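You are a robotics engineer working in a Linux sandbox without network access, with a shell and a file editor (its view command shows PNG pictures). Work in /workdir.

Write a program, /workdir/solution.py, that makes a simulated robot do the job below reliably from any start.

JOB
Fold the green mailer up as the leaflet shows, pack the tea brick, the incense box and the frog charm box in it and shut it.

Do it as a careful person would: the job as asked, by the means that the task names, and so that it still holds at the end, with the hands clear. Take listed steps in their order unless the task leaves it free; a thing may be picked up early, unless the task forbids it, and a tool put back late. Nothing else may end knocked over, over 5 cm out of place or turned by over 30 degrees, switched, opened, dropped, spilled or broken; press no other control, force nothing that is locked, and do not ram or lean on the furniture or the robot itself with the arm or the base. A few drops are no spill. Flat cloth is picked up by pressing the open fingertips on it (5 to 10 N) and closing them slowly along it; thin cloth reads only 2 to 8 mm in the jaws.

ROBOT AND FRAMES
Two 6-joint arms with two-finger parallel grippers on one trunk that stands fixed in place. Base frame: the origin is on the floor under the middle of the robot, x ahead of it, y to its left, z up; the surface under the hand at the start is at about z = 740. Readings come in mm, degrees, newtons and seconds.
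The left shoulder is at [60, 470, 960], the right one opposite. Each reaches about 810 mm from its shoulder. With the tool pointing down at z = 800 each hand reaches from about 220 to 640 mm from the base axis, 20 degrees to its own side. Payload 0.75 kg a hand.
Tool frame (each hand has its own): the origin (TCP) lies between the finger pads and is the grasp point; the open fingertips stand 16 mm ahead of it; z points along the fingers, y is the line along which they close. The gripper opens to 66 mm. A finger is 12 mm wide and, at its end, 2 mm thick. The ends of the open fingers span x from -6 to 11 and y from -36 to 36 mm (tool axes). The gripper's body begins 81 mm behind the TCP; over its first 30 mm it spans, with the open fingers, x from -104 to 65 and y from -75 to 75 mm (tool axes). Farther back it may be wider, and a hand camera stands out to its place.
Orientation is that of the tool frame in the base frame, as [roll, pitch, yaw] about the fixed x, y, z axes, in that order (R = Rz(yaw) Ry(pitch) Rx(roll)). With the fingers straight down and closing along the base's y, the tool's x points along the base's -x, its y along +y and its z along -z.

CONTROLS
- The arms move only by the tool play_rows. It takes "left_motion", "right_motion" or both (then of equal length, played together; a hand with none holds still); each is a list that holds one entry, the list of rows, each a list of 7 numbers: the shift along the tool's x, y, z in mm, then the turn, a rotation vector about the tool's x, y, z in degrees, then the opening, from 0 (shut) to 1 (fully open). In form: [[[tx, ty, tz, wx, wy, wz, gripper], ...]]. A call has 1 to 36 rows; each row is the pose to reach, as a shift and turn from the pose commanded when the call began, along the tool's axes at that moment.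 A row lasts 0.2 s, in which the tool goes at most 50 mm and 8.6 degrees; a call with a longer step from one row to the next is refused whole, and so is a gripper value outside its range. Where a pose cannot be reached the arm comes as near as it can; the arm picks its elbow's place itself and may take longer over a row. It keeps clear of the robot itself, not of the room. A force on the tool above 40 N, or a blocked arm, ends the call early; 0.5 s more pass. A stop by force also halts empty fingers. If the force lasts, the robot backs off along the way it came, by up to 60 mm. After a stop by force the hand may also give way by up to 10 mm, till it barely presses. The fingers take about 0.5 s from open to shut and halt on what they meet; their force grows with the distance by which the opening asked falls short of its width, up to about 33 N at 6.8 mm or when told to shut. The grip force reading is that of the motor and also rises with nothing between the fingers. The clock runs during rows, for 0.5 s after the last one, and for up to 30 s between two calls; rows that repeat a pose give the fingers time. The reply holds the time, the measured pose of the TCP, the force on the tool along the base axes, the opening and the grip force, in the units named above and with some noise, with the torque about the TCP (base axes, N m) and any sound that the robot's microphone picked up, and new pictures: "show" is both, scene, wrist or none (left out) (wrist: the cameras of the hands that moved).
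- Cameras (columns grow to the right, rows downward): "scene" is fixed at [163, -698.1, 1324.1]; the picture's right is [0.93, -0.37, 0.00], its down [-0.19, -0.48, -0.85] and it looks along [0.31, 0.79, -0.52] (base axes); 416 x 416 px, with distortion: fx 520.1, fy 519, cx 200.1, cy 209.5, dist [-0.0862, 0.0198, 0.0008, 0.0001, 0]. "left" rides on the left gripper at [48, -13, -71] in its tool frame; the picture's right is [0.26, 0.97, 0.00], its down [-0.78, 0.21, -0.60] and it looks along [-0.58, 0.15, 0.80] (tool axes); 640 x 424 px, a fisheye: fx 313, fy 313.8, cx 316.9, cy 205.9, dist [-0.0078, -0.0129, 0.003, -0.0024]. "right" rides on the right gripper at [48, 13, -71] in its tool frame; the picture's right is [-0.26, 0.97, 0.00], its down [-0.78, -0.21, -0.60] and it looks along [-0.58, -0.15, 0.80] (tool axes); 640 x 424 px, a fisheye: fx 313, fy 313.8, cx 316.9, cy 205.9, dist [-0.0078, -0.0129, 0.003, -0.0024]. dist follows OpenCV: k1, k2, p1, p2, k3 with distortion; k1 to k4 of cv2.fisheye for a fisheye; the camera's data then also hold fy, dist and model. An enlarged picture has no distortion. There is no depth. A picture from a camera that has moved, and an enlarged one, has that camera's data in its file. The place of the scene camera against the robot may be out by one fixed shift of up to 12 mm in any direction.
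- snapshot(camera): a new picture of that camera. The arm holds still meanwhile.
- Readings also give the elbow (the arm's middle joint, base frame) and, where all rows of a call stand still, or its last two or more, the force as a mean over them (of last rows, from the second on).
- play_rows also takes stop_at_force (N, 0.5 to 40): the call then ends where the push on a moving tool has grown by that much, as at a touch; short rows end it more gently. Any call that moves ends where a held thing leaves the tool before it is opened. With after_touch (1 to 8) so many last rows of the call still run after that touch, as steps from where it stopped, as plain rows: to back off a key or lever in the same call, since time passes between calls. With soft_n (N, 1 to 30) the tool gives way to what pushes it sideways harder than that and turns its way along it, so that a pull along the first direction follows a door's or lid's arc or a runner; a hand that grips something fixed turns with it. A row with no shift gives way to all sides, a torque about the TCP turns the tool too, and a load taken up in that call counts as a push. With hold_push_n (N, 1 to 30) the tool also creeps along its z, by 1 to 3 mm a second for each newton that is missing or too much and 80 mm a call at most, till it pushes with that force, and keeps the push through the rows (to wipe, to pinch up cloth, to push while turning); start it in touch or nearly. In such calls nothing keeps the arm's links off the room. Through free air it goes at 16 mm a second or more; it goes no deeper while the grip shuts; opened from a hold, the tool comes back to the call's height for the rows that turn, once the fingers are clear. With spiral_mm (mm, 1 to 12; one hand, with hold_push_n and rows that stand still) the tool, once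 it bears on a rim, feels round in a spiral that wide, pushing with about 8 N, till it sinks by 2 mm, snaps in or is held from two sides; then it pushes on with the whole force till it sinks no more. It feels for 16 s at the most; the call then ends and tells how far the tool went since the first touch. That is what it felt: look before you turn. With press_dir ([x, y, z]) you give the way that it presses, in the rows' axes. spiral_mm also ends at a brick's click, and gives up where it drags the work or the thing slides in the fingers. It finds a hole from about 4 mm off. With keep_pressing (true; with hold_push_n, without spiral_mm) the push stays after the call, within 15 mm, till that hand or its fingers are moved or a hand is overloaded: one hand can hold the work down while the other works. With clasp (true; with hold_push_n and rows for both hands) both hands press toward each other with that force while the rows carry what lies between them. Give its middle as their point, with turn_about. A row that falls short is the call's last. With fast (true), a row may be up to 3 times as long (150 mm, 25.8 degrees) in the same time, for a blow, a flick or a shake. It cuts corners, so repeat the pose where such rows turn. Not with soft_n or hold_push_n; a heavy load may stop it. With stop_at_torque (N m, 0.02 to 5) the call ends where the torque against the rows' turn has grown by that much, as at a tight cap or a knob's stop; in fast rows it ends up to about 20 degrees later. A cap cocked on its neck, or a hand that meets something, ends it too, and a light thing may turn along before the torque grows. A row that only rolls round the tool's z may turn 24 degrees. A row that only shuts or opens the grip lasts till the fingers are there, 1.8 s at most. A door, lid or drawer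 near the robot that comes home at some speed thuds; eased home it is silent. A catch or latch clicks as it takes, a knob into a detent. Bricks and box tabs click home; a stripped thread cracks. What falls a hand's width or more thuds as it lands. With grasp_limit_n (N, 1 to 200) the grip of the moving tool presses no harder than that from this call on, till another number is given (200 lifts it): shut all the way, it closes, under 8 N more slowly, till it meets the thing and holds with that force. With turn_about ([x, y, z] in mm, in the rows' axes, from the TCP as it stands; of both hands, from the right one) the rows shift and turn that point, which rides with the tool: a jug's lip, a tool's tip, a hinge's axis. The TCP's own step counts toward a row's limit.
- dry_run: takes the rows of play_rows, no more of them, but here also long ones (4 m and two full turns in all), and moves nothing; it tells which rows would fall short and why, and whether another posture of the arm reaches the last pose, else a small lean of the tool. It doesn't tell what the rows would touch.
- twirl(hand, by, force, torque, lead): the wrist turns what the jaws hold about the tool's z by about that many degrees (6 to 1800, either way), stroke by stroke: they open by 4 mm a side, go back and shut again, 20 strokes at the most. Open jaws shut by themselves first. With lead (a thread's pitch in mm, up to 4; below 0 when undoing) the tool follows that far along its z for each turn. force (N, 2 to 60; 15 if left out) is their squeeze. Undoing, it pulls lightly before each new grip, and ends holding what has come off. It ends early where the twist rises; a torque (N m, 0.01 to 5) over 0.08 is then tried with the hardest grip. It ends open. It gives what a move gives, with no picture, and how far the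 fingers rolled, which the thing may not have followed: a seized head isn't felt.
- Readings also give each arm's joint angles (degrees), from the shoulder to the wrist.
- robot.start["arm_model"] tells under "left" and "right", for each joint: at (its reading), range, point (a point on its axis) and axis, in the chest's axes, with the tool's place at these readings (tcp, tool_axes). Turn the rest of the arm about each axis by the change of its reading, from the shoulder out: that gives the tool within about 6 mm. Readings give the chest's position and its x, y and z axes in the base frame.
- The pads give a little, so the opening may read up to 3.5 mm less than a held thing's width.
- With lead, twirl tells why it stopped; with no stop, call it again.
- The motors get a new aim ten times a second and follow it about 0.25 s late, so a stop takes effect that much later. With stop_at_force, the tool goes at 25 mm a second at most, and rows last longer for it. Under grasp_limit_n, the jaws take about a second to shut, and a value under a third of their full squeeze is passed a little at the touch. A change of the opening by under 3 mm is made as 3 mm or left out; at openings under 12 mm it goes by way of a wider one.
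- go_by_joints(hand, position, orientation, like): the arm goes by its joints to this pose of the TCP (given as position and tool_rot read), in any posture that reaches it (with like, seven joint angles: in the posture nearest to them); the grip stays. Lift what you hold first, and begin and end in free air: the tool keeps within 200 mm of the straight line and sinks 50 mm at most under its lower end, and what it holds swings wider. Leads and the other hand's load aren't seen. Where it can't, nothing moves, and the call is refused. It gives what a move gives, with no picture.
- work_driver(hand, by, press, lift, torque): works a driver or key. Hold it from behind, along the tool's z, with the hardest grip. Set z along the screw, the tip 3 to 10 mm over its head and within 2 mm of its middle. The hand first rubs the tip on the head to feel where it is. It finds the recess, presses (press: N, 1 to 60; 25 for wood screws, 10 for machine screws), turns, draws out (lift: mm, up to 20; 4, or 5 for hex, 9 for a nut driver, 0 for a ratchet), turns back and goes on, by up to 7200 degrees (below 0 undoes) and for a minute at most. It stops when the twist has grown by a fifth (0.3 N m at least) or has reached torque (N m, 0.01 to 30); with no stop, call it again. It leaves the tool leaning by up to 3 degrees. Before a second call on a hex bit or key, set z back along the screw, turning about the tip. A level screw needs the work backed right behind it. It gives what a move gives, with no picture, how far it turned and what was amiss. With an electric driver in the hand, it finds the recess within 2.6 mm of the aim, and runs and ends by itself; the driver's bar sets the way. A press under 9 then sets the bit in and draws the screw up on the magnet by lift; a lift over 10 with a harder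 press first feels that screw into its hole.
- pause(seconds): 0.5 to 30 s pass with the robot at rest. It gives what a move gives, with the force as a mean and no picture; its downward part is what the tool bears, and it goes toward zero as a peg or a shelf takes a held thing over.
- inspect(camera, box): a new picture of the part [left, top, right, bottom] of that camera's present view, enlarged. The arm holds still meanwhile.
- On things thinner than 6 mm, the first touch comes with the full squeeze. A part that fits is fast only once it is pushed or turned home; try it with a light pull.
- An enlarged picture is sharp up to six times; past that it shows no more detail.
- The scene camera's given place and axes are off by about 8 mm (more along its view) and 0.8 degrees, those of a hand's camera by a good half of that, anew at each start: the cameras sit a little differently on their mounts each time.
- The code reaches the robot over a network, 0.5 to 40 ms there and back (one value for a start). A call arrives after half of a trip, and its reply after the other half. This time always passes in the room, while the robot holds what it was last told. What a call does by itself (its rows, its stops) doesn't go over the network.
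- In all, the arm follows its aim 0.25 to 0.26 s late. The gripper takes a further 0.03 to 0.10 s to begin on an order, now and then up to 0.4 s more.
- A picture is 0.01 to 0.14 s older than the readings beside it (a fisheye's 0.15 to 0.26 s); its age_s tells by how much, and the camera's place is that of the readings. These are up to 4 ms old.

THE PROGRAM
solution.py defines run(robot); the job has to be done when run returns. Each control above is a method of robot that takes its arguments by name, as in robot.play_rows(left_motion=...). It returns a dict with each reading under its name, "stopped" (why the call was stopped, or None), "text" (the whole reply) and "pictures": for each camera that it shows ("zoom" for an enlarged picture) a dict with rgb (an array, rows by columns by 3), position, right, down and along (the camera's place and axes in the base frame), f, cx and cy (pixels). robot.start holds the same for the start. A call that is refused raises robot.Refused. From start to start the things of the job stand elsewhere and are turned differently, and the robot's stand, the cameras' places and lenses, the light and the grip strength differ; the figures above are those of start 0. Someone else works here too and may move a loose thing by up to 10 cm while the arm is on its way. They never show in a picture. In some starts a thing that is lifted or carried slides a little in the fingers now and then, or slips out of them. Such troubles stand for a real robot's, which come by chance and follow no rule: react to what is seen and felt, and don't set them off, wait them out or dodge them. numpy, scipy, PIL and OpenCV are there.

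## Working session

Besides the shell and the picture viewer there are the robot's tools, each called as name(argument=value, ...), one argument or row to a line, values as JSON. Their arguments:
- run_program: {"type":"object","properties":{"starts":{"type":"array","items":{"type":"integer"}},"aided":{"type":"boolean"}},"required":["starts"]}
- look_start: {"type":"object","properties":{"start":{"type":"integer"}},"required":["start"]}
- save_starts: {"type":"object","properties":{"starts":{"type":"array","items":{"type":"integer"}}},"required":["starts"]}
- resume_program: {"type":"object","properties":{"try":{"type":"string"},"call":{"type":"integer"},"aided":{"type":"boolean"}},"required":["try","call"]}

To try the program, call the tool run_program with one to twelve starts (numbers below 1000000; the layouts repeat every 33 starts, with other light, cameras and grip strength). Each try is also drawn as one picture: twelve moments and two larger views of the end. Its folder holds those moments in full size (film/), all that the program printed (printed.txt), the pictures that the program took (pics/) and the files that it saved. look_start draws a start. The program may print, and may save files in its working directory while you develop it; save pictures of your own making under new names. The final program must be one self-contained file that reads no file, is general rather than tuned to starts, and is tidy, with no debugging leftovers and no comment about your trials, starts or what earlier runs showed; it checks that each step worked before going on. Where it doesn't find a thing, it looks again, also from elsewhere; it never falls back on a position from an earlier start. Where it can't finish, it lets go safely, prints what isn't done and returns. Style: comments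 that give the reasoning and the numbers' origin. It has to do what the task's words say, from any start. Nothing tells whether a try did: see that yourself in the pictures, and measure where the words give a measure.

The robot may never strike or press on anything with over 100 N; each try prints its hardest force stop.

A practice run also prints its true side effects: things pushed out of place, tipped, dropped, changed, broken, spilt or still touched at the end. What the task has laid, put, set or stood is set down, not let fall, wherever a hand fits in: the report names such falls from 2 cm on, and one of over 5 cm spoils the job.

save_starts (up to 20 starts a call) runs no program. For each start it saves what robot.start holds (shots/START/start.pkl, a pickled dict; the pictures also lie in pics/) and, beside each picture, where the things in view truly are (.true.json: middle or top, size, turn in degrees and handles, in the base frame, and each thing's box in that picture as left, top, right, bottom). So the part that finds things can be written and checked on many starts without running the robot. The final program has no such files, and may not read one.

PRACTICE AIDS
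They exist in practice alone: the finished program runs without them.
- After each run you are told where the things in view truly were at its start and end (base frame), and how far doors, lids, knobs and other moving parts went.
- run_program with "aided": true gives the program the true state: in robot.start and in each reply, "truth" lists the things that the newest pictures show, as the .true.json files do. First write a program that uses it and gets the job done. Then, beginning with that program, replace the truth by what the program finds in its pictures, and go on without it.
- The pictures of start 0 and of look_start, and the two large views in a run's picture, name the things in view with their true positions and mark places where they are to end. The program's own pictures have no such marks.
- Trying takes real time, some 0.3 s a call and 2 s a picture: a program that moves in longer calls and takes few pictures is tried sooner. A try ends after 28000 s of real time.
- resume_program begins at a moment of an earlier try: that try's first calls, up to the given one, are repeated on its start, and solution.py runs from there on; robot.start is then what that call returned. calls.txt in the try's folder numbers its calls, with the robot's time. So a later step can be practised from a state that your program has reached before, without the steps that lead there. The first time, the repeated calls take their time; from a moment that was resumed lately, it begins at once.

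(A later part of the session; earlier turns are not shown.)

View /workdir/tmp/s.png

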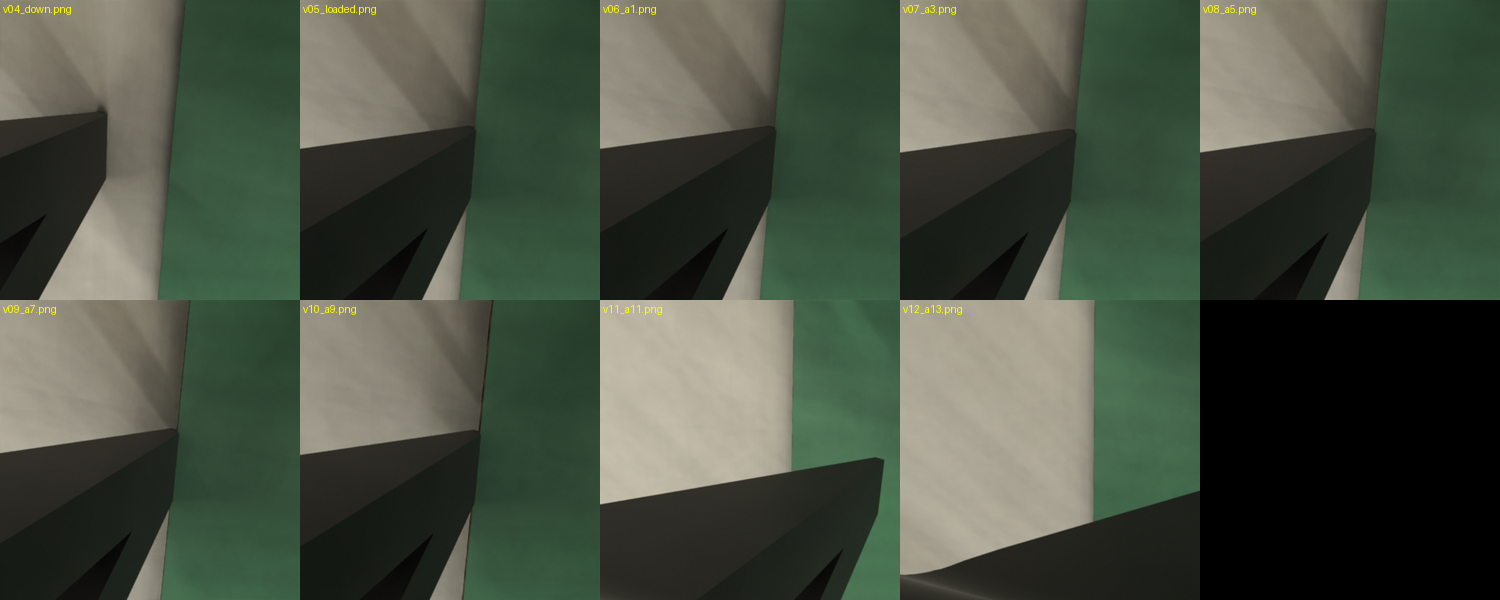

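```bash
cd /workdir/src && cat > t3.py <<'E'
FRONT=Flap(['front'],'front',(-117.8,45))
def trial(s):
    s.face(1); flap=FRONT; arm=s.own; way=flap.way; preload=9
    rise=lambda a: s.rim(flap,a,1.5)-s.rim(flap,0,1.5)
    beside=vec(*flap.edge,0)+8*way
    for lean,aside,yaw in ((8,0,0),(1,0,0),(20,0,0),(32,0,0),(8,-22,0),(8,0,15),(1,-22,0),(20,-22,0)):
        st=(90+yaw,aside); p=finger_at(beside,flap.tool(st,lean),-way)
        s.go(arm,p.moved(25*UP),speed=10,grasp_limit_n=200); s.go(arm,p.moved(10*UP)); s.go(arm,p.moved(-UP),speed=2); s.press(arm,5)
        holder,start=s.aim(s.other).moved(push=-28*UP),s.aim(arm).moved(grip=0)
        s.go(s.other,holder.moved(push=holder.push+.6*preload*way))
        s.go(arm,*[start.moved(push=-4*UP-preload*way*k) for k in(.3,.6,.9,1,1,1)],grasp_limit_n=.6*preload)
        out=[]
        for a in (2,4,5.5,7,8,9,10,11,12,13):
            s.go(arm,start.moved(rise(a),push=-preload*way)); ff=s.log[-1]['left_finger_force']; F=s.frame.T@arm.force; s.show(); f=s.true_folds(1).get('front',-1)
            if a>4 and (f<.3): break
            out.append(f'{f:.1f}({ff:.0f},{-F[0]:.0f})')
            if f>9: break
        print(lean,aside,yaw,'z0 %.1f'%(start.at[2]-p.at[2]),*out)
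        if f>9: s.go(arm,start.moved(push=-preload*way))
        s.go_both([s.aim(arm).moved(push=NONE,grip=1)]*3,[holder])
Dev.report=lambda *a:None
E
ST=044/above ./mk.sh t3.py
```

```text
044_start22 ['above 87']
```

resume_program(
  try="044_start22",
  call=8,
  aided=true,
)

```text
start 22: the program ran to its end; ended at 20 s after 5 calls; force stops 0; side effects: none; picture: runs/045_start22/film.png
truly, at the start (base frame, mm): green mailer middle [340.0, 6.0, 741.0], turned -85.0 degrees; tea brick middle [444.0, 275.0, 748.0], turned 142.0 degrees; green mailer inside top [344.0, 7.0, 743.0], turned -85.0 degrees; incense box middle [358.0, -316.0, 748.0], turned 128.0 degrees; frog charm box middle [476.0, -252.0, 748.0], turned 73.0 degrees; green mailer left back ear middle [413.0, 120.0, 741.0], turned to 0.0 degrees (shut 90.0, open 0.0); green mailer left outer wall middle [329.0, 128.0, 741.0], turned to -0.0 degrees (shut 90.0, open 0.0); green mailer left wall top middle [326.0, 164.0, 741.0], turned to -0.0 degrees (shut 90.0, open 0.0); green mailer left inner wall middle [323.0, 200.0, 741.0], turned to -0.0 degrees (shut 90.0, open 0.0); green mailer left lid wing middle [496.0, 122.0, 741.0], turned to 0.0 degrees (shut 90.0, open 0.0); green mailer back wall middle [424.0, 14.0, 741.0], turned to -0.0 degrees (shut 90.0, open 0.0); green mailer left front ear middle [248.0, 106.0, 741.0], turned to -0.0 degrees (shut 90.0, open 0.0); green mailer lid middle [506.0, 21.0, 741.0], turned to -0.0 degrees (shut 90.0, open 0.0); green mailer front wall middle [257.0, -1.0, 741.0], turned to 0.0 degrees (shut 90.0, open 0.0); green mailer right inner wall middle [358.0, -188.0, 741.0], turned to -0.0 degrees (shut 90.0, open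 0.0); green mailer tuck flap middle [584.0, 28.0, 741.0], turned to -0.0 degrees (shut 90.0, open 0.0)
truly, at the end (base frame, mm): green mailer middle [340.0, 6.0, 741.0], turned -85.0 degrees; tea brick middle [444.0, 275.0, 748.0], turned 142.0 degrees; green mailer inside top [344.0, 7.0, 743.0], turned -85.0 degrees; incense box middle [358.0, -316.0, 748.0], turned 128.0 degrees; frog charm box middle [476.0, -252.0, 748.0], turned 73.0 degrees; green mailer back wall middle [424.0, 14.0, 741.0], turned to -0.0 degrees (shut 90.0, open 0.0); green mailer left back ear middle [413.0, 120.0, 741.0], turned to 0.0 degrees (shut 90.0, open 0.0); green mailer left outer wall middle [329.0, 128.0, 741.0], turned to -0.0 degrees (shut 90.0, open 0.0); green mailer lid middle [506.0, 21.0, 741.0], turned to -0.0 degrees (shut 90.0, open 0.0); green mailer left lid wing middle [496.0, 122.0, 741.0], turned to 0.0 degrees (shut 90.0, open 0.0); green mailer left wall top middle [326.0, 164.0, 741.0], turned to -0.0 degrees (shut 90.0, open 0.0); green mailer front wall middle [257.0, -1.0, 741.0], turned to 0.0 degrees (shut 90.0, open 0.0); green mailer right back ear middle [432.0, -93.0, 741.0], turned to 0.0 degrees (shut 90.0, open 0.0); green mailer left front ear middle [248.0, 106.0, 741.0], turned to -0.0 degrees (shut 90.0, open 0.0); green mailer right outer wall middle [351.0, -115.0, 741.0], turned to -0.0 degrees (shut 90.0, open 0.0); green mailer left inner wall middle [323.0, 200.0, 741.0], turned to -0.0 degrees (shut 90.0, open 0.0)
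truly, parts that move: green mailer left back ear turns from 90 (shut) to 0 (open) degrees: 0 at the start, 0 to 0 on the way, 0 at the end; green mailer left outer wall turns from 90 (shut) to 0 (open) degrees: -0 at the start, -0 to -0 on the way, -0 at the end; green mailer left wall top turns from 90 (shut) to 0 (open) degrees: -0 at the start, -0 to -0 on the way, -0 at the end; green mailer left inner wall turns from 90 (shut) to 0 (open) degrees: -0 at the start, -0 to -0 on the way, -0 at the end; green mailer left lid wing turns from 90 (shut) to 0 (open) degrees: 0 at the start, 0 to 0 on the way, 0 at the end; green mailer back wall turns from 90 (shut) to 0 (open) degrees: -0 at the start, -0 to -0 on the way, -0 at the end; green mailer left front ear turns from 90 (shut) to 0 (open) degrees: -0 at the start, -0 to -0 on the way, -0 at the end; green mailer lid turns from 90 (shut) to 0 (open) degrees: -0 at the start, -0 to -0 on the way, -0 at the end
FAIL 90 Refused('row 1 steps farther than a row can; nothing moved') ['trial:1076', 'press:827', 'play:643', 'call:1024', 'call:554', 'call:68']
ERR own 0,0,0 oth 255,-403,242 m 340 6 5 0 |
```

```bash
cd /workdir && head -12 runs/044_start22/calls.txt | cut -c1-120; tail -3 runs/044_start22/calls.txt | cut -c1-120
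```

```text
1 0.8 s go_by_joints
2 1.5 s go_by_joints
3 4.6 s play_rows
4 7.2 s play_rows
5 8.1 s play_rows
6 8.1 s snapshot
7 13.9 s play_rows
8 14.8 s play_rows
9 14.8 s snapshot
10 17.5 s play_rows
11 18.5 s play_rows
12 18.5 s snapshot
124 204.5 s inspect
125 204.5 s snapshot
126 204.6 s inspect
```

resume_program(
  try="044_start22",
  call=87,
  aided=true,
)

```text
start 22: the program ran to its end; ended at 259 s after 63 calls; force stops 0; side effects: post box is still touched; picture: runs/046_start22/film.png
truly, at the start (base frame, mm): green mailer middle [340.0, 6.0, 741.0], turned -85.0 degrees; tea brick middle [444.0, 275.0, 748.0], turned 142.0 degrees; green mailer inside top [344.0, 7.0, 743.0], turned -85.0 degrees; incense box middle [358.0, -316.0, 748.0], turned 128.0 degrees; frog charm box middle [476.0, -252.0, 748.0], turned 73.0 degrees; green mailer left back ear middle [413.0, 120.0, 741.0], turned to 0.0 degrees (shut 90.0, open 0.0); green mailer left outer wall middle [329.0, 128.0, 741.0], turned to -0.0 degrees (shut 90.0, open 0.0); green mailer left wall top middle [326.0, 164.0, 741.0], turned to -0.0 degrees (shut 90.0, open 0.0); green mailer left inner wall middle [323.0, 200.0, 741.0], turned to -0.0 degrees (shut 90.0, open 0.0); green mailer left lid wing middle [496.0, 122.0, 741.0], turned to 0.0 degrees (shut 90.0, open 0.0); green mailer back wall middle [424.0, 14.0, 741.0], turned to -0.0 degrees (shut 90.0, open 0.0); green mailer left front ear middle [248.0, 106.0, 741.0], turned to -0.0 degrees (shut 90.0, open 0.0); green mailer lid middle [506.0, 21.0, 741.0], turned to -0.0 degrees (shut 90.0, open 0.0); green mailer front wall middle [257.0, -1.0, 741.0], turned to 0.0 degrees (shut 90.0, open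 0.0); green mailer right inner wall middle [358.0, -188.0, 741.0], turned to -0.0 degrees (shut 90.0, open 0.0); green mailer tuck flap middle [584.0, 28.0, 741.0], turned to -0.0 degrees (shut 90.0, open 0.0)
truly, at the end (base frame, mm): green mailer middle [350.0, 4.0, 741.0], turned -134.0 degrees; tea brick middle [444.0, 275.0, 748.0], turned 142.0 degrees; green mailer inside top [353.0, 1.0, 743.0], turned -134.0 degrees; incense box middle [358.0, -316.0, 748.0], turned 128.0 degrees; frog charm box middle [476.0, -252.0, 748.0], turned 73.0 degrees; green mailer front wall middle [290.0, 62.0, 742.0], turned to -0.0 degrees (shut 90.0, open 0.0); green mailer back wall middle [411.0, -54.0, 741.0], turned to 0.0 degrees (shut 90.0, open 0.0); green mailer left front ear middle [365.0, 139.0, 742.0], turned to 0.0 degrees (shut 90.0, open 0.0); green mailer left back ear middle [484.0, 24.0, 742.0], turned to 0.0 degrees (shut 90.0, open 0.0); green mailer left outer wall middle [435.0, 92.0, 742.0], turned to 0.0 degrees (shut 90.0, open 0.0); green mailer left wall top middle [460.0, 119.0, 742.0], turned to 0.2 degrees (shut 90.0, open 0.0); green mailer lid middle [470.0, -111.0, 742.0], turned to -0.0 degrees (shut 90.0, open 0.0); green mailer right back ear middle [335.0, -130.0, 742.0], turned to 0.0 degrees (shut 90.0, open 0.0); green mailer left lid wing middle [540.0, -38.0, 742.0], turned to 0.0 degrees (shut 90.0, open 0.0); green mailer right front ear middle [216.0, -16.0, 742.0], turned to 0.0 degrees (shut 90.0, open 0.0); green mailer right outer wall middle [266.0, -84.0, 742.0], turned to 0.0 degrees (shut 90.0, open 0.0)
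truly, parts that move: green mailer left back ear turns from 90 (shut) to 0 (open) degrees: 0 at the start, 0 to 0 on the way, 0 at the end; green mailer left outer wall turns from 90 (shut) to 0 (open) degrees: -0 at the start, -0 to 0.1 on the way, 0 at the end; green mailer left wall top turns from 90 (shut) to 0 (open) degrees: -0 at the start, -0 to 0.2 on the way, 0.2 at the end; green mailer left inner wall turns from 90 (shut) to 0 (open) degrees: -0 at the start, -0 to -0 on the way, -0 at the end; green mailer left lid wing turns from 90 (shut) to 0 (open) degrees: 0 at the start, 0 to 0 on the way, 0 at the end; green mailer back wall turns from 90 (shut) to 0 (open) degrees: -0 at the start, -0 to -0 on the way, 0 at the end; green mailer left front ear turns from 90 (shut) to 0 (open) degrees: -0 at the start, -0 to -0 on the way, 0 at the end; green mailer lid turns from 90 (shut) to 0 (open) degrees: -0 at the start, -0 to -0 on the way, -0 at the end
8 0 0 z0 0.9 0.8(7,10) 1.3(5,10) 2.1(4,7) 4.9(5,6) 7.0(5,8) 7.8(5,5) 9.1(6,8)
1 0 0 z0 1.8 -0.0(0,-0) -0.0(0,3)
20 0 0 z0 1.1 -0.0(25,-1) -0.0(25,4)
32 0 0 z0 2.9 -0.0(0,1) -0.0(0,1)
FAIL 149 Trouble('the left hand cannot reach [-95.  44.  27.]') ['trial:1076', 'go:650', 'track:600']
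ERR own 4,0,5 oth 0,-0,-1 m 350 4 -44 0 |
```

```bash
cd /workdir/src && cat > t3.py <<'E'
FRONT=Flap(['front'],'front',(-117.8,45))
def trial(s):
    s.face(1); flap=FRONT; arm=s.own; way=flap.way
    rise=lambda a: s.rim(flap,a,1.5)-s.rim(flap,0,1.5)
    beside=vec(*flap.edge,0)+7*way
    for lean,preload in ((8,6),(8,12),(16,6),(16,12),(26,6),(26,12),(6,9),(8,16)):
        st=(90,0); p=finger_at(beside,flap.tool(st,lean),-way)
        s.go(arm,p.moved(25*UP),speed=10,grasp_limit_n=200); s.go(arm,p.moved(10*UP)); s.go(arm,p.moved(-UP),speed=2); s.press(arm,8)
        holder,start=s.aim(s.other).moved(push=-28*UP),s.aim(arm).moved(grip=0)
        s.go(arm,*[start.moved(push=-10*UP-3*way*k) for k in(0,0,0,.5,1,1,1)],grasp_limit_n=3); z1=s.where(arm).at[2]-start.at[2]; g1=arm.gap
        start=start.moved(-(66-arm.gap)/2*sin(lean)*UP)
        s.go(s.other,holder.moved(push=holder.push+.6*preload*way))
        s.go(arm,*[start.moved(push=-10*UP-preload*way*k) for k in(.5,.75,1,1)],grasp_limit_n=.6*preload); z2=s.where(arm).at[2]-start.at[2]
        out=[]; g2=arm.gap
        for a in (2,4,5.5,7,8,9,10,11,12,13,14):
            s.go(arm,start.moved(rise(a),push=-preload*way)); ff=s.log[-1]['left_finger_force']; F=s.frame.T@arm.force; s.show(); f=s.true_folds(1).get('front',-1)
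            if a>6 and (f<.3): out.append('lost'); break
            out.append(f'{f:.1f}({ff:.0f},{-F[0]:.0f})')
            if f>8.5: break
        print(lean,preload,'z %.1f %.1f gaps'%(z1,z2),g1,g2,arm.gap,*out)
        if f>8.5: s.go(arm,start.moved(push=-preload*way))
        s.go_both([s.aim(arm).moved(push=NONE,grip=1)]*3,[holder])
Dev.report=lambda *a:None
E
ST=044/above ./mk.sh t3.py
```

```text
044_start22 ['above 87']
```

resume_program(
  try="044_start22",
  call=87,
  aided=true,
)

```text
start 22: the program ran to its end; ended at 403 s after 209 calls; force stops 0; side effects: post box is still touched; picture: runs/047_start22/film.png
truly, at the start (base frame, mm): green mailer middle [340.0, 6.0, 741.0], turned -85.0 degrees; tea brick middle [444.0, 275.0, 748.0], turned 142.0 degrees; green mailer inside top [344.0, 7.0, 743.0], turned -85.0 degrees; incense box middle [358.0, -316.0, 748.0], turned 128.0 degrees; frog charm box middle [476.0, -252.0, 748.0], turned 73.0 degrees; green mailer left back ear middle [413.0, 120.0, 741.0], turned to 0.0 degrees (shut 90.0, open 0.0); green mailer left outer wall middle [329.0, 128.0, 741.0], turned to -0.0 degrees (shut 90.0, open 0.0); green mailer left wall top middle [326.0, 164.0, 741.0], turned to -0.0 degrees (shut 90.0, open 0.0); green mailer left inner wall middle [323.0, 200.0, 741.0], turned to -0.0 degrees (shut 90.0, open 0.0); green mailer left lid wing middle [496.0, 122.0, 741.0], turned to 0.0 degrees (shut 90.0, open 0.0); green mailer back wall middle [424.0, 14.0, 741.0], turned to -0.0 degrees (shut 90.0, open 0.0); green mailer left front ear middle [248.0, 106.0, 741.0], turned to -0.0 degrees (shut 90.0, open 0.0); green mailer lid middle [506.0, 21.0, 741.0],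 turned to -0.0 degrees (shut 90.0, open 0.0); green mailer front wall middle [257.0, -1.0, 741.0], turned to 0.0 degrees (shut 90.0, open 0.0); green mailer right inner wall middle [358.0, -188.0, 741.0], turned to -0.0 degrees (shut 90.0, open 0.0); green mailer tuck flap middle [584.0, 28.0, 741.0], turned to -0.0 degrees (shut 90.0, open 0.0)
truly, at the end (base frame, mm): green mailer middle [357.0, -3.0, 741.0], turned -135.0 degrees; tea brick middle [444.0, 275.0, 748.0], turned 142.0 degrees; green mailer inside top [360.0, -6.0, 743.0], turned -135.0 degrees; incense box middle [358.0, -316.0, 748.0], turned 128.0 degrees; frog charm box middle [474.0, -257.0, 748.0], turned 69.0 degrees; green mailer front wall middle [298.0, 56.0, 742.0], turned to 0.1 degrees (shut 90.0, open 0.0); green mailer left front ear middle [374.0, 131.0, 742.0], turned to 0.0 degrees (shut 90.0, open 0.0); green mailer back wall middle [417.0, -62.0, 742.0], turned to 0.0 degrees (shut 90.0, open 0.0); green mailer left outer wall middle [443.0, 84.0, 742.0], turned to 0.1 degrees (shut 90.0, open 0.0); green mailer left back ear middle [491.0, 15.0, 742.0], turned to 0.0 degrees (shut 90.0, open 0.0); green mailer left wall top middle [469.0, 110.0, 742.0], turned to 0.2 degrees (shut 90.0, open 0.0); green mailer lid middle [475.0, -120.0, 742.0], turned to -0.0 degrees (shut 90.0, open 0.0); green mailer right back ear middle [340.0, -137.0, 742.0], turned to 0.1 degrees (shut 90.0, open 0.0); green mailer right front ear middle [223.0, -21.0, 742.0], turned to 0.0 degrees (shut 90.0, open 0.0); green mailer right outer wall middle [271.0, -89.0, 742.0], turned to 0.3 degrees (shut 90.0, open 0.0); green mailer left lid wing middle [546.0, -48.0, 742.0], turned to 0.0 degrees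 (shut 90.0, open 0.0)
truly, parts that move: green mailer left back ear turns from 90 (shut) to 0 (open) degrees: 0 at the start, 0 to 0 on the way, 0 at the end; green mailer left outer wall turns from 90 (shut) to 0 (open) degrees: -0 at the start, -0 to 0.1 on the way, 0.1 at the end; green mailer left wall top turns from 90 (shut) to 0 (open) degrees: -0 at the start, -0 to 0.2 on the way, 0.2 at the end; green mailer left inner wall turns from 90 (shut) to 0 (open) degrees: -0 at the start, -0 to -0 on the way, -0 at the end; green mailer left lid wing turns from 90 (shut) to 0 (open) degrees: 0 at the start, 0 to 0 on the way, 0 at the end; green mailer back wall turns from 90 (shut) to 0 (open) degrees: -0 at the start, -0 to -0 on the way, 0 at the end; green mailer left front ear turns from 90 (shut) to 0 (open) degrees: -0 at the start, -0 to -0 on the way, 0 at the end; green mailer lid turns from 90 (shut) to 0 (open) degrees: -0 at the start, -0 to -0 on the way, -0 at the end
8 6 z -1.7 -0.4 gaps 49.3 49.8 49.8 0.2(5,10) 0.4(4,9) 3.0(4,7) 4.0(5,7) 5.4(3,2) 7.5(4,5) 8.0(4,6) 8.5(4,5) 9.1(4,8)
8 12 z -0.6 -0.3 gaps 57.4 50.9 48.0 1.1(6,9) 1.9(6,12) 3.1(5,12) 5.6(6,11) 6.0(7,10) 6.5(7,7) 7.8(5,13) 8.1(5,10) 9.2(7,12)
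16 6 z -2.9 -1.2 gaps 30.8 25.9 26.2 0.1(5,12) 1.3(6,13) 1.6(5,10) 2.5(6,10) 2.7(5,9) 5.3(5,12) 5.5(5,13) 5.8(5,10) 6.9(5,10) 7.6(6,9) 8.3(5,12)
16 12 z -3.6 -0.7 gaps 31.4 28.6 28.6 0.1(8,19) 0.2(9,15) 0.1(7,12) 2.2(7,16) 3.1(8,15) 3.9(9,15) 5.6(7,16) 6.1(8,15) 6.6(8,17) 7.7(8,15) 9.0(8,13)
26 6 z -4.1 -4.8 gaps 29.0 0.0 0.0 -0.0(8,0) -0.0(9,1) 0.0(8,-1) lost
26 12 z -2.5 -0.5 gaps 20.9 0.0 0.0 0.0(0,1) 0.0(0,-1) 0.0(0,0) lost
6 9 z -0.9 0.1 gaps 32.4 29.2 29.8 0.5(6,17) 0.7(7,13) 1.3(6,16) 2.3(6,13) 3.0(7,10) 3.9(7,11) 4.6(7,9) 5.5(6,9) 6.0(6,5) 7.2(6,13) 7.6(6,13)
8 16 z -1.5 -1.0 gaps 43.9 33.2 33.6 0.1(10,17) 0.4(9,15) 0.8(8,14) 3.8(9,16) 5.9(10,21) 6.7(10,18) 7.1(10,21) 7.5(10,20) 8.1(9,18) 9.4(11,23)
```

```bash
cd /workdir/src
python3 - <<'E'
s=open('g_fold.py').read()
a=s.index("        beside = vec(*flap.edge, 0) + 8 * way"); b=s.index("        lever = norm(rise(60))")
s=s[:a]+'''        beside = vec(*flap.edge, 0) + 7 * way
        path = [60 * UP, NONE, rise(top / 2), rise(top), rise(top) + 40 * UP]
        strokes = {stance: [finger_at(beside + step, flap.tool(stance, 10), -way) for step in path]
                   for stance in itertools.product((90, -90), (0, 12, -12, 24, -24))}
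        stroke = strokes[self.choose(arm, strokes)]
        self.pin(hold, stroke, force=26)
        self.locate()
        self.approach(arm, stroke)
        self.go(arm, stroke[1].moved(12 * UP), speed=10)
        self.go(arm, stroke[1].moved(-UP), speed=2)
        self.press(arm, 8)
        # The leaning jaw climbs as it closes, and would slip off the top of the edge: it is kept pressed down.
        holder, start = self.aim(self.other), self.aim(arm).moved(grip=0)
        self.go(arm, *[start.moved(push=-10 * UP - 3 * way * k) for k in (0, 0, 0, .5, 1, 1, 1)], grasp_limit_n=3)
        start = start.moved(-(66 - arm.gap) / 2 * sin(10) * UP)
        # The table holds the blank with only a quarter of the holder's force, so the holder pushes back.
        self.go(self.other, holder.moved(push=holder.push + .6 * preload * way))
        self.go(arm, *[start.moved(push=-10 * UP - preload * way * k) for k in (.5, .75, 1, 1)], grasp_limit_n=.6 * preload)
        self.peek('loaded')
'''+s[b:]
s=s.replace('''        for arm in self.arms.values():
            if arm.push.any():
                self.lift_off(arm)
        self.stand_back(self.own)
''','''        held = self.aim(self.other)
        if held.push.any() and any(norm(held.at[:2] - point) < 12 for point in points):
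            if hand_distance(*self.to_base(held), 0, avoid) > 15:
                return
        for arm in self.arms.values():
            if arm.push.any():
                self.lift_off(arm)
        if not stay:
            self.stand_back(self.own)
''').replace("def pin(self, points, stroke, shapes=(), force=24):","def pin(self, points, stroke, shapes=(), force=24, stay=False):")
a=s.index("    def raise_back("); b=s.index("    def raise_front(")
s=s[:a]+'''    def lift_back(self, top):
        """Pinches the raised tuck flap and pulls the lid and the back wall up by it."""
        arm, flap, first = self.own, Flap(['tuck'], 'tuck', (TUCK_END, 20)), self.fold('tuck') - 10
        reach = TUCK_END - TUCK - 24

        def strokes(stance):
            grab = self.cam(flap, stance, [first, *steps(first, 80, 4)], [(30, 80), (22, 10)], 24, .7)
            pull = []
            for angle in [0, *steps(0, top, 5)]:
                lean = np.interp(angle, (0, 60, top), (10, 5, -12))
                hinge = self.spot('lid', vec(TUCK + min(angle / 10, 2), 20, CARD / 2), {'back': angle, 'lid': 0})
                pull.append(Pose(hinge + reach * flap.along(90 - lean), flap.tool(stance, lean)))
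            return grab, pull
        options = {stance: strokes(stance) for stance in itertools.product((90, -90), (0, 12, -12, 24, -24))}
        grab, pull = options[self.choose(arm, {stance: a + b for stance, (a, b) in options.items()})]
        self.pin([(150, -10), (170, 0)], grab)
        self.approach(arm, grab + pull)
        self.go(arm, *grab[1:], speed=10)
        self.peek('cam')
        self.go(arm, *[finger_at(pull[0].at + 1.5 * X, pull[0].axes, -X, g) for g in (.6, .5, .4, .3, .2, .1, 0, 0)])
        self.expect({'tuck': 80})
        self.peek('pinched')
        self.pin([(5, 0), (0, -40), (0, -70)], pull, [{'back': a, 'tuck': 90 - a} for a in steps(0, top, 15)], stay=True)
        self.go(arm, *pull[:len(pull) // 2], speed=12)
        self.peek('pull')
        self.go(arm, *pull[len(pull) // 2:], speed=12)
        self.peek('pulled')
        self.report_view('pulled')
        rest = pull[int(len(pull) * .6)]
        self.go(arm, *pull[:int(len(pull) * .6):-1], rest, rest.moved(grip=.8), rest.moved(grip=.8))
        self.go(arm, rest.moved(60 * UP, grip=.8))
        self.expect({'tuck': 15})
        self.bent(Flap(['back'], 'back', (LID, 0)), top)

    def raise_back(self, top):
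        flap = Flap(['back'], 'back', (LID, -35))
        first = self.fold('back') - 5
        over = [(56, first, 62), (56, 75, 56), (56, 100, 35), (56, 135, 10), (56, top, 0)]

        def stroke(stance):
            poses = self.arc(flap, stance, over)
            away = [poses[0].moved(vec(90, 0, 30)), poses[0].moved(vec(40, 0, 0))]
            return [away + poses, poses[::-1] + away[::-1]]
        self.push_over(flap, top, [(0, -145), (0, -152)], (0, 20, -20, 45, -45, 90, -90), stroke)

'''+s[b:]
open('g_fold.py','w').write(s)
E
cat > t2.py <<'E'
FRONT=Flap(['front'],'front',(-117.8,45)); TUCKF=Flap(['tuck'],'tuck',(TUCK_END,20))
def trial(b):
    b.face(1)
    b.scoop(FRONT,45,[(22,35)],10); b.face(-1)
    b.scoop(TUCKF,50,[(150,-10),(170,0)],10); b.mark('scooped')
    b.locate(); b.lift_back(120); b.mark('lifted'); b.locate()
    b.raise_back(163); b.mark('back')
    b.raise_front(163); b.mark('front')
E
python3 dry.py t2.py && ST=039/slid ./mk.sh t2.py
```

```text
   pin (22, 35) [-0.5  0.3 -0.8]
rest       left ease/deck/hand/table [33 26 38 78] right ease/deck/hand/table [ 33 153  42  31]
   pin (150, -10) [ 0.7  0.  -0.7]
rest       right ease/deck/hand/table [ 31 153  28  31] left ease/deck/hand/table [22 88 39 14]
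   pin (150, -10) [ 0.6  0.3 -0.7]Traceback (most recent call last):
  File "/workdir/src/dry.py", line 29, in <module>
    t=time.time(); trial(Dry()); print('cpu %.0f'%(time.time()-t))
                   ~~~~~^^^^^^^
  File "/workdir/tmp/all.py", line 1114, in trial
    b.locate(); b.lift_back(120); b.mark('lifted'); b.locate()
                ~~~~~~~~~~~^^^^^
  File "/workdir/tmp/all.py", line 991, in lift_back
    self.pin([(5, 0), (0, -40), (0, -70)], pull, [{'back': a, 'tuck': 90 - a} for a in steps(0, top, 15)], stay=True)
    ~~~~~~~~^^^^^^^^^^^^^^^^^^^^^^^^^^^^^^^^^^^^^^^^^^^^^^^^^^^^^^^^^^^^^^^^^^^^^^^^^^^^^^^^^^^^^^^^^^^^^^^^^^^^^^^^^
  File "/workdir/tmp/all.py", line 827, in pin
    raise Trouble('no place to hold the blank')
Trouble: no place to hold the blank
```

```bash
cd /workdir/src && cat > t4.py <<'E'
def trial(b):
    b.face(-1); b.expect({'front':20,'tuck':23})
    old=b.pin
    def pin(points,stroke,shapes=(),force=24,stay=False):
        if stay:
            clouds=[b.mailer.changed({b.key(n):f for n,f in sh.items()}).cloud() for sh in shapes]
            for name,avoid in (('sweep',b.sweep(b.own,stroke)),('stand',b.standing()),('shapes',np.vstack([c[c[:,2]>TABLE+8] for c in clouds]))):
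                for p in [(5,0),(0,-40),(0,-70),(-15,-60),(0,-145)]:
                    L=list(b.free_poses(b.other,vec(*p,3),avoid)); print(name,p,len(L),L and max(hand_distance(*b.to_base(x),0,avoid) for x in L))
        old(points,stroke,shapes,force,stay)
    b.pin=pin
    b.lift_back(120)
E
python3 dry.py t4.py 2>&1 | grep -v '^ *File\|\^'
```

```text
   pin (150, -10) [ 0.6  0.3 -0.7]
sweep (5, 0) 236 50.0
sweep (0, -40) 416 50.0
sweep (0, -70) 563 50.0
sweep (-15, -60) 559 50.0
sweep (0, -145) 922 50.0
stand (5, 0) 621 50.0
stand (0, -40) 772 50.0
stand (0, -70) 825 50.0
stand (-15, -60) 828 50.0
stand (0, -145) 932 50.0
shapes (5, 0) 0 []
shapes (0, -40) 0 []
shapes (0, -70) 0 []
shapes (-15, -60) 0 []
shapes (0, -145) 16 23.875743490514576
Traceback (most recent call last):
Trouble: no place to hold the blank
```

```bash
cd /workdir/src && sed -i 's/self.pin(\[(5, 0), (0, -40), (0, -70)\], pull, \[{.back.: a, .tuck.: 90 - a} for a in steps(0, top, 15)\], stay=True)/self.pin([(0, -145), (0, -152)], pull, [{"back": a, "tuck": max(90 - a, 0)} for a in steps(0, 169, 15)], stay=True)/; s/min(angle \/ 10, 2)/min(angle \/ 20, 1)/' g_fold.py && python3 dry.py t2.py && ST=039/slid ./mk.sh t2.py
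```

```text
   pin (22, 35) [-0.5  0.3 -0.8]
rest       left ease/deck/hand/table [33 26 38 78] right ease/deck/hand/table [ 33 153  42  31]
   pin (150, -10) [ 0.7  0.  -0.7]
rest       right ease/deck/hand/table [ 31 153  28  31] left ease/deck/hand/table [22 88 39 14]
   pin (150, -10) [ 0.6  0.3 -0.7]
   pin (0, -145) [ 0.3  0.6 -0.7]
pulled     left ease/deck/hand/table [  1 150  17  14] right ease/deck/hand/table [ 36 135  22  60]
rest       right ease/deck/hand/table [ 49 135  50 245]
   look (-90, 12)
   pin (0, -145) [ 0.3  0.6 -0.7]
rest       left ease/deck/hand/table [ 36 177  50  14] right ease/deck/hand/table [ 18 108  32  16]
   look (90, -24)
   pin (0, -145) [ 0.3  0.5 -0.8]
rest       left ease/deck/hand/table [  1 177  50  14] right ease/deck/hand/table [21 31 26 40]
cpu 10039_start22 ['slid 79']
```

resume_program(
  try="039_start22",
  call=79,
  aided=true,
)

```text
start 22: the program ran to its end; ended at 404 s after 98 calls; force stops 0; side effects: post box left side is still touched; picture: runs/048_start22/film.png
truly, at the start (base frame, mm): green mailer middle [340.0, 6.0, 741.0], turned -85.0 degrees; tea brick middle [444.0, 275.0, 748.0], turned 142.0 degrees; green mailer inside top [344.0, 7.0, 743.0], turned -85.0 degrees; incense box middle [358.0, -316.0, 748.0], turned 128.0 degrees; frog charm box middle [476.0, -252.0, 748.0], turned 73.0 degrees; green mailer left back ear middle [413.0, 120.0, 741.0], turned to 0.0 degrees (shut 90.0, open 0.0); green mailer left outer wall middle [329.0, 128.0, 741.0], turned to -0.0 degrees (shut 90.0, open 0.0); green mailer left wall top middle [326.0, 164.0, 741.0], turned to -0.0 degrees (shut 90.0, open 0.0); green mailer left inner wall middle [323.0, 200.0, 741.0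], turned to -0.0 degrees (shut 90.0, open 0.0); green mailer left lid wing middle [496.0, 122.0, 741.0], turned to 0.0 degrees (shut 90.0, open 0.0); green mailer back wall middle [424.0, 14.0, 741.0], turned to -0.0 degrees (shut 90.0, open 0.0); green mailer left front ear middle [248.0, 106.0, 741.0], turned to -0.0 degrees (shut 90.0, open 0.0); green mailer lid middle [506.0, 21.0, 741.0], turned to -0.0 degrees (shut 90.0, open 0.0); green mailer front wall middle [257.0, -1.0, 741.0], turned to 0.0 degrees (shut 90.0, open 0.0); green mailer right inner wall middle [358.0, -188.0, 741.0], turned to -0.0 degrees (shut 90.0, open 0.0); green mailer tuck flap middle [584.0, 28.0, 741.0], turned to -0.0 degrees (shut 90.0, open 0.0)
truly, at the end (base frame, mm): green mailer middle [353.0, 3.0, 742.0], turned -136.0 degrees; tea brick middle [444.0, 275.0, 748.0], turned 142.0 degrees; green mailer inside top [356.0, 1.0, 743.0], turned -136.0 degrees; incense box middle [358.0, -316.0, 748.0], turned 128.0 degrees; frog charm box middle [476.0, -252.0, 748.0], turned 73.0 degrees; green mailer left wall top middle [467.0, 114.0, 741.0], turned to 0.7 degrees (shut 90.0, open 0.0); green mailer left outer wall middle [440.0, 89.0, 741.0], turned to -0.0 degrees (shut 90.0, open 0.0); green mailer left inner wall middle [493.0, 139.0, 742.0], turned to -0.0 degrees (shut 90.0, open 0.0); green mailer left front ear middle [389.0, 120.0, 772.0], turned to -1.3 degrees (shut 90.0, open 0.0); green mailer left back ear middle [471.0, 36.0, 772.0], turned to -1.2 degrees (shut 90.0, open 0.0); green mailer front wall middle [312.0, 45.0, 774.0], turned to 76.0 degrees (shut 90.0, open 0.0); green mailer left lid wing middle [480.0, 19.0, 854.0], turned to 0.1 degrees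 (shut 90.0, open 0.0); green mailer lid middle [407.0, -52.0, 854.0], turned to 1.2 degrees (shut 90.0, open 0.0); green mailer back wall middle [394.0, -39.0, 774.0], turned to 76.0 degrees (shut 90.0, open 0.0); green mailer tuck flap middle [417.0, -62.0, 932.0], turned to 7.0 degrees (shut 90.0, open 0.0); green mailer right front ear middle [236.0, -29.0, 772.0], turned to -1.3 degrees (shut 90.0, open 0.0)
truly, parts that move: green mailer left back ear turns from 90 (shut) to 0 (open) degrees: 0 at the start, -13.9 to 0.1 on the way, -1.2 at the end; green mailer left outer wall turns from 90 (shut) to 0 (open) degrees: -0 at the start, -0 to 0.4 on the way, -0 at the end; green mailer left wall top turns from 90 (shut) to 0 (open) degrees: -0 at the start, -0 to 0.7 on the way, 0.7 at the end; green mailer left inner wall turns from 90 (shut) to 0 (open) degrees: -0 at the start, -0 to -0 on the way, -0 at the end; green mailer left lid wing turns from 90 (shut) to 0 (open) degrees: 0 at the start, 0 to 0.1 on the way, 0.1 at the end; green mailer back wall turns from 90 (shut) to 0 (open) degrees: -0 at the start, -0 to 143 on the way, 76 at the end; green mailer left front ear turns from 90 (shut) to 0 (open) degrees: -0 at the start, -7.4 to -0 on the way, -1.3 at the end; green mailer lid turns from 90 (shut) to 0 (open) degrees: -0 at the start, -0 to 8.8 on the way, 1.2 at the end
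ap 16.6 0.0 | o 0.8 -0.8 -0.7 F 7 3 22 | m 350.6 3.8 -44.0 0.0 front=10.2
rest own -1,0,2 oth 1,-1,-1 m 350 4 -44 0 | front=10
   pin (150, -10) [ 0.7 -0.  -0.7]
   press [ 9.  2. 22.]
   press [ 2. -1. 10.]
loaded at 257.6 20.5 6.3 miss 4.2 2.7 -2.9 F 13 -1 8 gap 40.6 5.1 | o -0.8 -0.5 -1.2 F -10 -0 24 | m 351.7 2.5 -44.1 0.0 
up at 228.4 17.4 60.4 miss -2.5 -0.4 3.2 F 9 4 7 gap 32.9 2.4 | o -1.0 -0.5 -1.4 F -3 1 23 | m 352.0 3.1 -44.4 0.0 tuck=61.9
rest own -1,-1,1 oth -1,-0,-1 m 352 3 -44 0 | tuck=27
cam at 207.5 20.6 44.5 miss 7.0 0.6 1.1 F 3 -2 -1 gap 47.4 2.0 | o -0.8 -0.5 -1.3 F -8 -1 27 | m 352.0 3.1 -44.4 0.0 tuck=74.1
pinched at 224.5 21.5 40.2 miss 1.3 1.5 0.6 F 1 1 -0 gap 1.9 32.2 | o -0.7 -0.5 -1.3 F -5 -1 26 | m 352.0 3.1 -44.4 0.0 tuck=79.4
   pin (0, -145) [ 0.3  0.6 -0.7]
   press [ 5. -1. 20.]
pull at 150.8 19.3 174.9 miss 1.7 -0.7 -0.7 F 0 2 -5 gap 1.8 32.1 | o -0.4 0.1 -0.7 F 4 -0 21 | m 352.0 5.3 -44.7 1.0 front=10.2 back=48.7 lid=8.8 tuck=27.4 T+=0.6
pulled at -38.0 19.0 184.1 miss 2.3 -1.0 1.4 F -0 -2 1 gap 1.9 32.3 | o -0.5 0.2 -0.7 F 3 -1 20 | m 351.4 5.7 -45.1 0.0 front=10.2 back=115.5 lid=5.7 tuck=-18.1 T+=0.7
pulled own 2,-1,1 oth -1,0,-1 m 351 6 -45 0 | front=10 back=116 lid=6 tuck=-18
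rest own -1,-1,5 oth -1,0,-1 m 351 6 -45 0 | front=10 back=55 tuck=7
   look (-90, 24)
   pin (0, -145) [ 0.3  0.6 -0.7]
   press [-3.  0. 21.]
part at 12.8 -43.2 37.4 miss 15.1 -8.2 17.1 F 8 8 7 gap 0.0 25.3 | o 0.1 -0.3 -0.4 F -4 -0 25 | m 352.3 5.0 -45.3 0.0 front=10.2 back=143.0 lid=1.2 tuck=7.0 BE+=-13.9 T+=0.7 BE-=-13.8
part at 179.0 -36.1 76.3 miss 0.3 -1.1 3.8 F -2 5 0 gap 0.0 24.7 | o 0.2 -0.2 -0.3 F -4 -1 24 | m 352.0 5.0 -45.5 0.0 front=10.2 back=76.5 lid=1.2 tuck=7.0 BE+=-1.3 T+=0.7
rest own 0,-1,4 oth 0,-0,-0 m 352 5 -45 0 | front=10 back=76 tuck=7
   look (90, -24)
   pin (0, -145) [ 0.3  0.5 -0.8]
   press [-5.  1. 20.]
part at -20.7 -54.4 69.1 miss -9.6 0.6 5.3 F -1 3 -1 gap 64.4 1.6 | o -0.0 -0.2 -0.5 F 1 1 23 | m 352.9 3.7 -46.0 0.0 front=87.8 back=76.1 lid=1.2 tuck=7.0 BE+=-1.3 T+=0.7
part at -0.9 -57.9 43.6 miss -13.5 -2.9 15.4 F -1 8 6 gap 29.2 0.0 | o 0.0 -0.3 -0.5 F 0 1 22 | m 352.9 3.4 -45.9 0.0 front=140.3 back=76.0 lid=1.2 FE+=-7.4 BE+=-1.3 T+=0.7 FE-=-7.3 BE-=-1.3
part at -62.7 -56.4 116.0 miss -1.2 -1.4 2.0 F -4 -7 1 gap 29.4 0.1 | o 0.0 -0.2 -0.5 F 1 1 23 | m 352.9 3.4 -45.9 0.0 front=76.0 back=76.0 lid=1.2 tuck=7.0 FE+=-1.3 BE+=-1.2 T+=0.7 FE-=-1.3
rest own -1,-1,2 oth 0,-0,-1 m 353 3 -46 0 | front=76 back=76 tuck=7
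```

```bash
cd /workdir/src
grep -E "front=|loaded" ../runs/048_start22/printed.txt | head -3 | cut -c1-170
python3 - <<'E'
s=open('g_fold.py').read()
s=s.replace('''            for along, look, lean in itertools.product((0, 40, 85, 170), (-90, -45, 0), (10, 20)):
                axes = rz(-self.mailer.yaw) @ upright(look * arm.sign, 0, lean * arm.sign)
                stroke = [Pose(rz(spin * k) @ vec(along, 115 * arm.sign, CARD + 1) + step * k, axes) for k in shares]
''','''            flat = self.fold('back') < 5
            places = [(0, 115), (40, 115), (85, 115), (170, 115)] if flat else [(-10, 145), (-10, 190)]
            for (along, out), look, lean in itertools.product(places, (-90, -45, 0), (10, 20) if flat else (15, 25, 35)):
                axes = rz(-self.mailer.yaw) @ upright(look * arm.sign, 0, lean * arm.sign)
                stroke = [Pose(rz(spin * k) @ vec(along, out * arm.sign, CARD + 1) + step * k,
                               axes if flat else rz(spin * k / 2) @ axes) for k in shares]
''').replace('''                if rows and (along < 50 or not self.fold(('back ear', arm.sign))):
''','''                if rows and (flat or self.is_free(arm, [stroke[0].moved(70 * UP), stroke[0]], 12)):
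''')
a=s.index("    def lift_back("); b=s.index("    def raise_back(")
s=s[:a]+'''    def lift_by(self, flap, crease, top, holds, last_lean):
        """Pinches a raised flap and pulls the panels that it hangs on up by it, about `crease`."""
        arm, first = self.own, sum(map(self.fold, flap.creases)) - 10
        bent = {name: 80 / len(flap.creases) for name in flap.creases}
        parent, _, distance, _ = PANELS[flap.creases[0]]
        joint = vec(*flap.edge, CARD / 2) * (1 - np.abs(flap.way)) + distance * flap.way
        grasp = self.spot(flap.panel, vec(*flap.edge, CARD / 2) - 24 * flap.way, bent) - self.spot(parent, joint)
        shapes = [{crease: a, **{name: max(80 - a, 0) / len(flap.creases) for name in flap.creases}}
                  for a in [0, *steps(0, top, 5)]]

        def strokes(stance):
            grab = self.cam(flap, stance, [first, *steps(first, 80, 4)], [(30, 80), (22, 10)], 24, .7)
            pull = []
            for shape in shapes:
                lean = np.interp(shape[crease], (0, top / 2, top), (10, 5, last_lean))
                spin = turn(np.cross(UP, flap.way) * (lean - 10))
                pull.append(Pose(self.spot(parent, joint, shape) + spin @ grasp, flap.tool(stance, lean)))
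            return grab, pull
        options = {stance: strokes(stance) for stance in itertools.product((90, -90), (0, 12, -12, 24, -24))}
        grab, pull = options[self.choose(arm, {stance: a + b for stance, (a, b) in options.items()})]
        self.pin(holds[0], grab)
        self.approach(arm, grab + pull)
        self.go(arm, *grab[1:], speed=10)
        self.peek('cam')
        self.go(arm, *[finger_at(pull[0].at + 1.5 * flap.way, pull[0].axes, -flap.way, g) for g in (.6, .5, .4, .3, .2, .1, 0, 0)])
        self.expect(bent)
        self.peek('pinched')
        self.pin(holds[1], pull, shapes[::3], stay=True)
        self.go(arm, *pull, speed=12)
        self.peek('pulled')
        self.report_view('pulled')
        rest = pull[int(len(pull) * .6)]
        self.go(arm, *pull[:int(len(pull) * .6):-1], rest, rest.moved(grip=.8), rest.moved(grip=.8))
        self.go(arm, rest.moved(60 * UP, grip=.8))
        self.expect({**dict.fromkeys(flap.creases, 15), crease: set_after(top)})
        self.report_view('rest')

    def fold_ear(self, wall, top):
        """Sweeps an ear in with the shut hand, which lies well over to pass under the lid's wing."""
        arm, ear, way = self.own, (wall + ' ear', 1), PANELS[wall][1][0]
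        self.locate()

        def stroke_for(look):
            poses = []
            for angle in [-28, *steps(-28, top, 6)]:
                tip = self.spot(ear, vec(way * (WALL + 27), EAR + 33, -2), {ear: angle, wall: 85})
                heading = np.interp(angle, (0, 90, top), (0, 5, 12)) * way
                poses.append(Pose(tip, rz(heading) @ upright(look, 0, np.interp(angle, (60, top), (55, 45)))))
            leave = poses[:-int((top - 50) / 6):-1]
            return [poses[0].moved(vec(0, 50, 40)), *poses], leave + [leave[-1].moved(vec(0, 40, 40))]
        options = {(look, 0): stroke_for(look) for look in range(0, 360, 45)}
        look = self.choose(arm, {look: a + b for look, (a, b) in options.items()})
        self.report('look', look)
        push, leave = options[look]
        self.pin([(0, -40), (0, -110), (0, -140)], push + leave)
        self.approach(arm, push + leave)
        self.go(arm, *push[:len(push) // 2], speed=10)
        self.peek('half')
        self.go(arm, *push[len(push) // 2:], speed=10)
        self.peek('in')
        self.report_view('in')
        self.go(arm, *leave)
        self.expect({ear: set_after(top)})
        self.report_view('rest')

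'''+s[b:]
open('g_fold.py','w').write(s)
E
cat > t3.py <<'E'
INNERF=Flap([('top',1),('inner',1)],('inner',1),(22,INNER_END))
def trial(b):
    if not hasattr(b,'acc'): b.locate()
    else: b.expect({'front':76,'back':76})
    b.face(1)
    for arm in b.arms.values():
        if arm.push.any(): b.lift_off(arm)
    for _ in range(3):
        if abs(b.mailer.yaw)>4 or norm(b.mailer.origin[:2]-(385,0))>10: b.slide(385,0,0); b.locate(); b.report_view('slid')
    b.mark('square')
    b.fold_ear('back',135); b.fold_ear('front',135); b.mark('ears')
    b.scoop(INNERF,60,[(15,135),(0,125)],8); b.mark('curl'); b.locate()
    b.lift_by(INNERF,('side',1),92,[[(15,135),(0,125)],[(0,0),(0,-40),(0,-110)]],0); b.mark('side')
E
python3 dry.py t3.py 2>&1 | grep -v '^ *File\|\^'
```

```text
loaded at -96.0 45.1 3.8 miss -3.8 1.3 -0.7 F -13 0 11 gap 40.6 6.2 | o 0.9 -0.6 -0.9 F 6 5 22 | m 350.2 4.0 -43.7 0.0 
up at -63.2 45.1 60.0 miss 9.2 1.4 7.9 F -2 -0 -0 gap 16.6 0.0 | o 0.8 -0.8 -0.7 F 7 3 22 | m 350.6 3.8 -44.0 0.0 front=10.2
rest own -1,0,2 oth 1,-1,-1 m 350 4 -44 0 | front=10
Traceback (most recent call last):
Trouble: the blank lies out of reach
```

```bash
cd /workdir/src && python3 - <<'E'
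s=open('g_fold.py').read()
a=s.index("            flat = self.fold('back') < 5"); b=s.index("            if not options or max(score")
s=s[:a]+'''            flat = self.fold('back') < 5
            places = [(0, 115), (40, 115), (85, 115), (170, 115)] if flat else [(-10, 145), (-10, 110), (-10, 70)]
            for (along, out), look, lean, ahead in itertools.product(places, (-90, -45, 0, 45), (10, 24), (0, -12)):
                axes = rz(-self.mailer.yaw) @ upright(look * arm.sign, ahead, lean * arm.sign)
                stroke = [Pose(rz(spin * k) @ vec(along, out * arm.sign, CARD + 1) + step * k,
                               axes if flat else rz(spin * k - self.mailer.yaw / -2) @ axes) for k in shares]
                ease, rows = self.rehearse(arm, [stroke[0].moved(70 * UP), *stroke[::3], stroke[-1].moved(60 * UP)])
                if rows and (flat or self.is_free(arm, [stroke[0].moved(70 * UP), stroke[0]], 8)):
                    deck = min(deck_distance(hand_points(*arm.pose(q), 0)) for q, _, _ in rows)
                    options.append((min(ease, deck - 5, 28) - along / 100 + out / 100 + ahead / 10, stroke))
'''+s[b:]
s=s.replace("rz(spin * k - self.mailer.yaw / -2) @ axes","rz(spin * k + self.mailer.yaw) @ axes")
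open('g_fold.py','w').write(s)
E
python3 dry.py t3.py 2>&1 | grep -v '^ *File\|\^'
```

```text
slid       left ease/deck/hand/table [ 29 121  50  56] right ease/deck/hand/table [32 16 50 66]
   look (270, 0)
   pin (0, -40) [ 0.1  0.2 -1. ]
in         left ease/deck/hand/table [ 26 130  50  27] right ease/deck/hand/table [41 75 50 71]
rest       left ease/deck/hand/table [ 26 138  50  33]
   look (270, 0)
in         left ease/deck/hand/table [ 1 60 50 27]
rest       left ease/deck/hand/table [ 42 110  50  33]
Traceback (most recent call last):
Trouble: no place to hold the blank
```

```bash
cd /workdir/src && python3 - <<'E'
s=open('g_fold.py').read()
s=s.replace('''        self.go(arm, *(start.moved(rise(a), push=-preload * way) for a in [*angles[angles < top], top]))
''','''        self.go(arm, *(start.moved(rise(a), push=min(a / 4, 2.5) * flap.along(a + 90) - preload * flap.along(a))
                       for a in [*angles[angles < top], top]))
''')
open('g_fold.py','w').write(s)
s=open('t3.py').read()
s=s.replace("[(15,135),(0,125)],8)","H,9)").replace("[[(15,135),(0,125)],[(0,0),(0,-40),(0,-110)]]","[H,H]").replace("def trial","H=[(12,10),(10,-20),(10,-50)]\ndef trial").replace("INNERF,60","INNERF,65")
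open('t3.py','w').write(s)
E
python3 dry.py t3.py 2>&1 | grep -v '^ *File\|\^'; ST=048/front ./mk.sh t3.py
```

```text
slid       left ease/deck/hand/table [ 29 121  50  56] right ease/deck/hand/table [32 16 50 66]
   look (270, 0)
   pin (0, -40) [ 0.1  0.2 -1. ]
in         left ease/deck/hand/table [ 26 130  50  27] right ease/deck/hand/table [41 75 50 71]
rest       left ease/deck/hand/table [ 26 138  50  33]
   look (270, 0)
in         left ease/deck/hand/table [ 1 60 50 27]
rest       left ease/deck/hand/table [ 42 110  50  33]
   pin (12, 10) [ 0.2  0.1 -1. ]
rest       right ease/deck/hand/table [32 75 50 71] left ease/deck/hand/table [  2 110  46  78]
   pin (12, 10) [ 0.2  0.1 -1. ]
   pin (12, 10) [ 0.2  0.4 -0.9]
pulled     right ease/deck/hand/table [29 73 30 49] left ease/deck/hand/table [ 34 157  30  67]
rest       left ease/deck/hand/table [ 47 188  30 188]
cpu 6048_start22 ['front 177']
```

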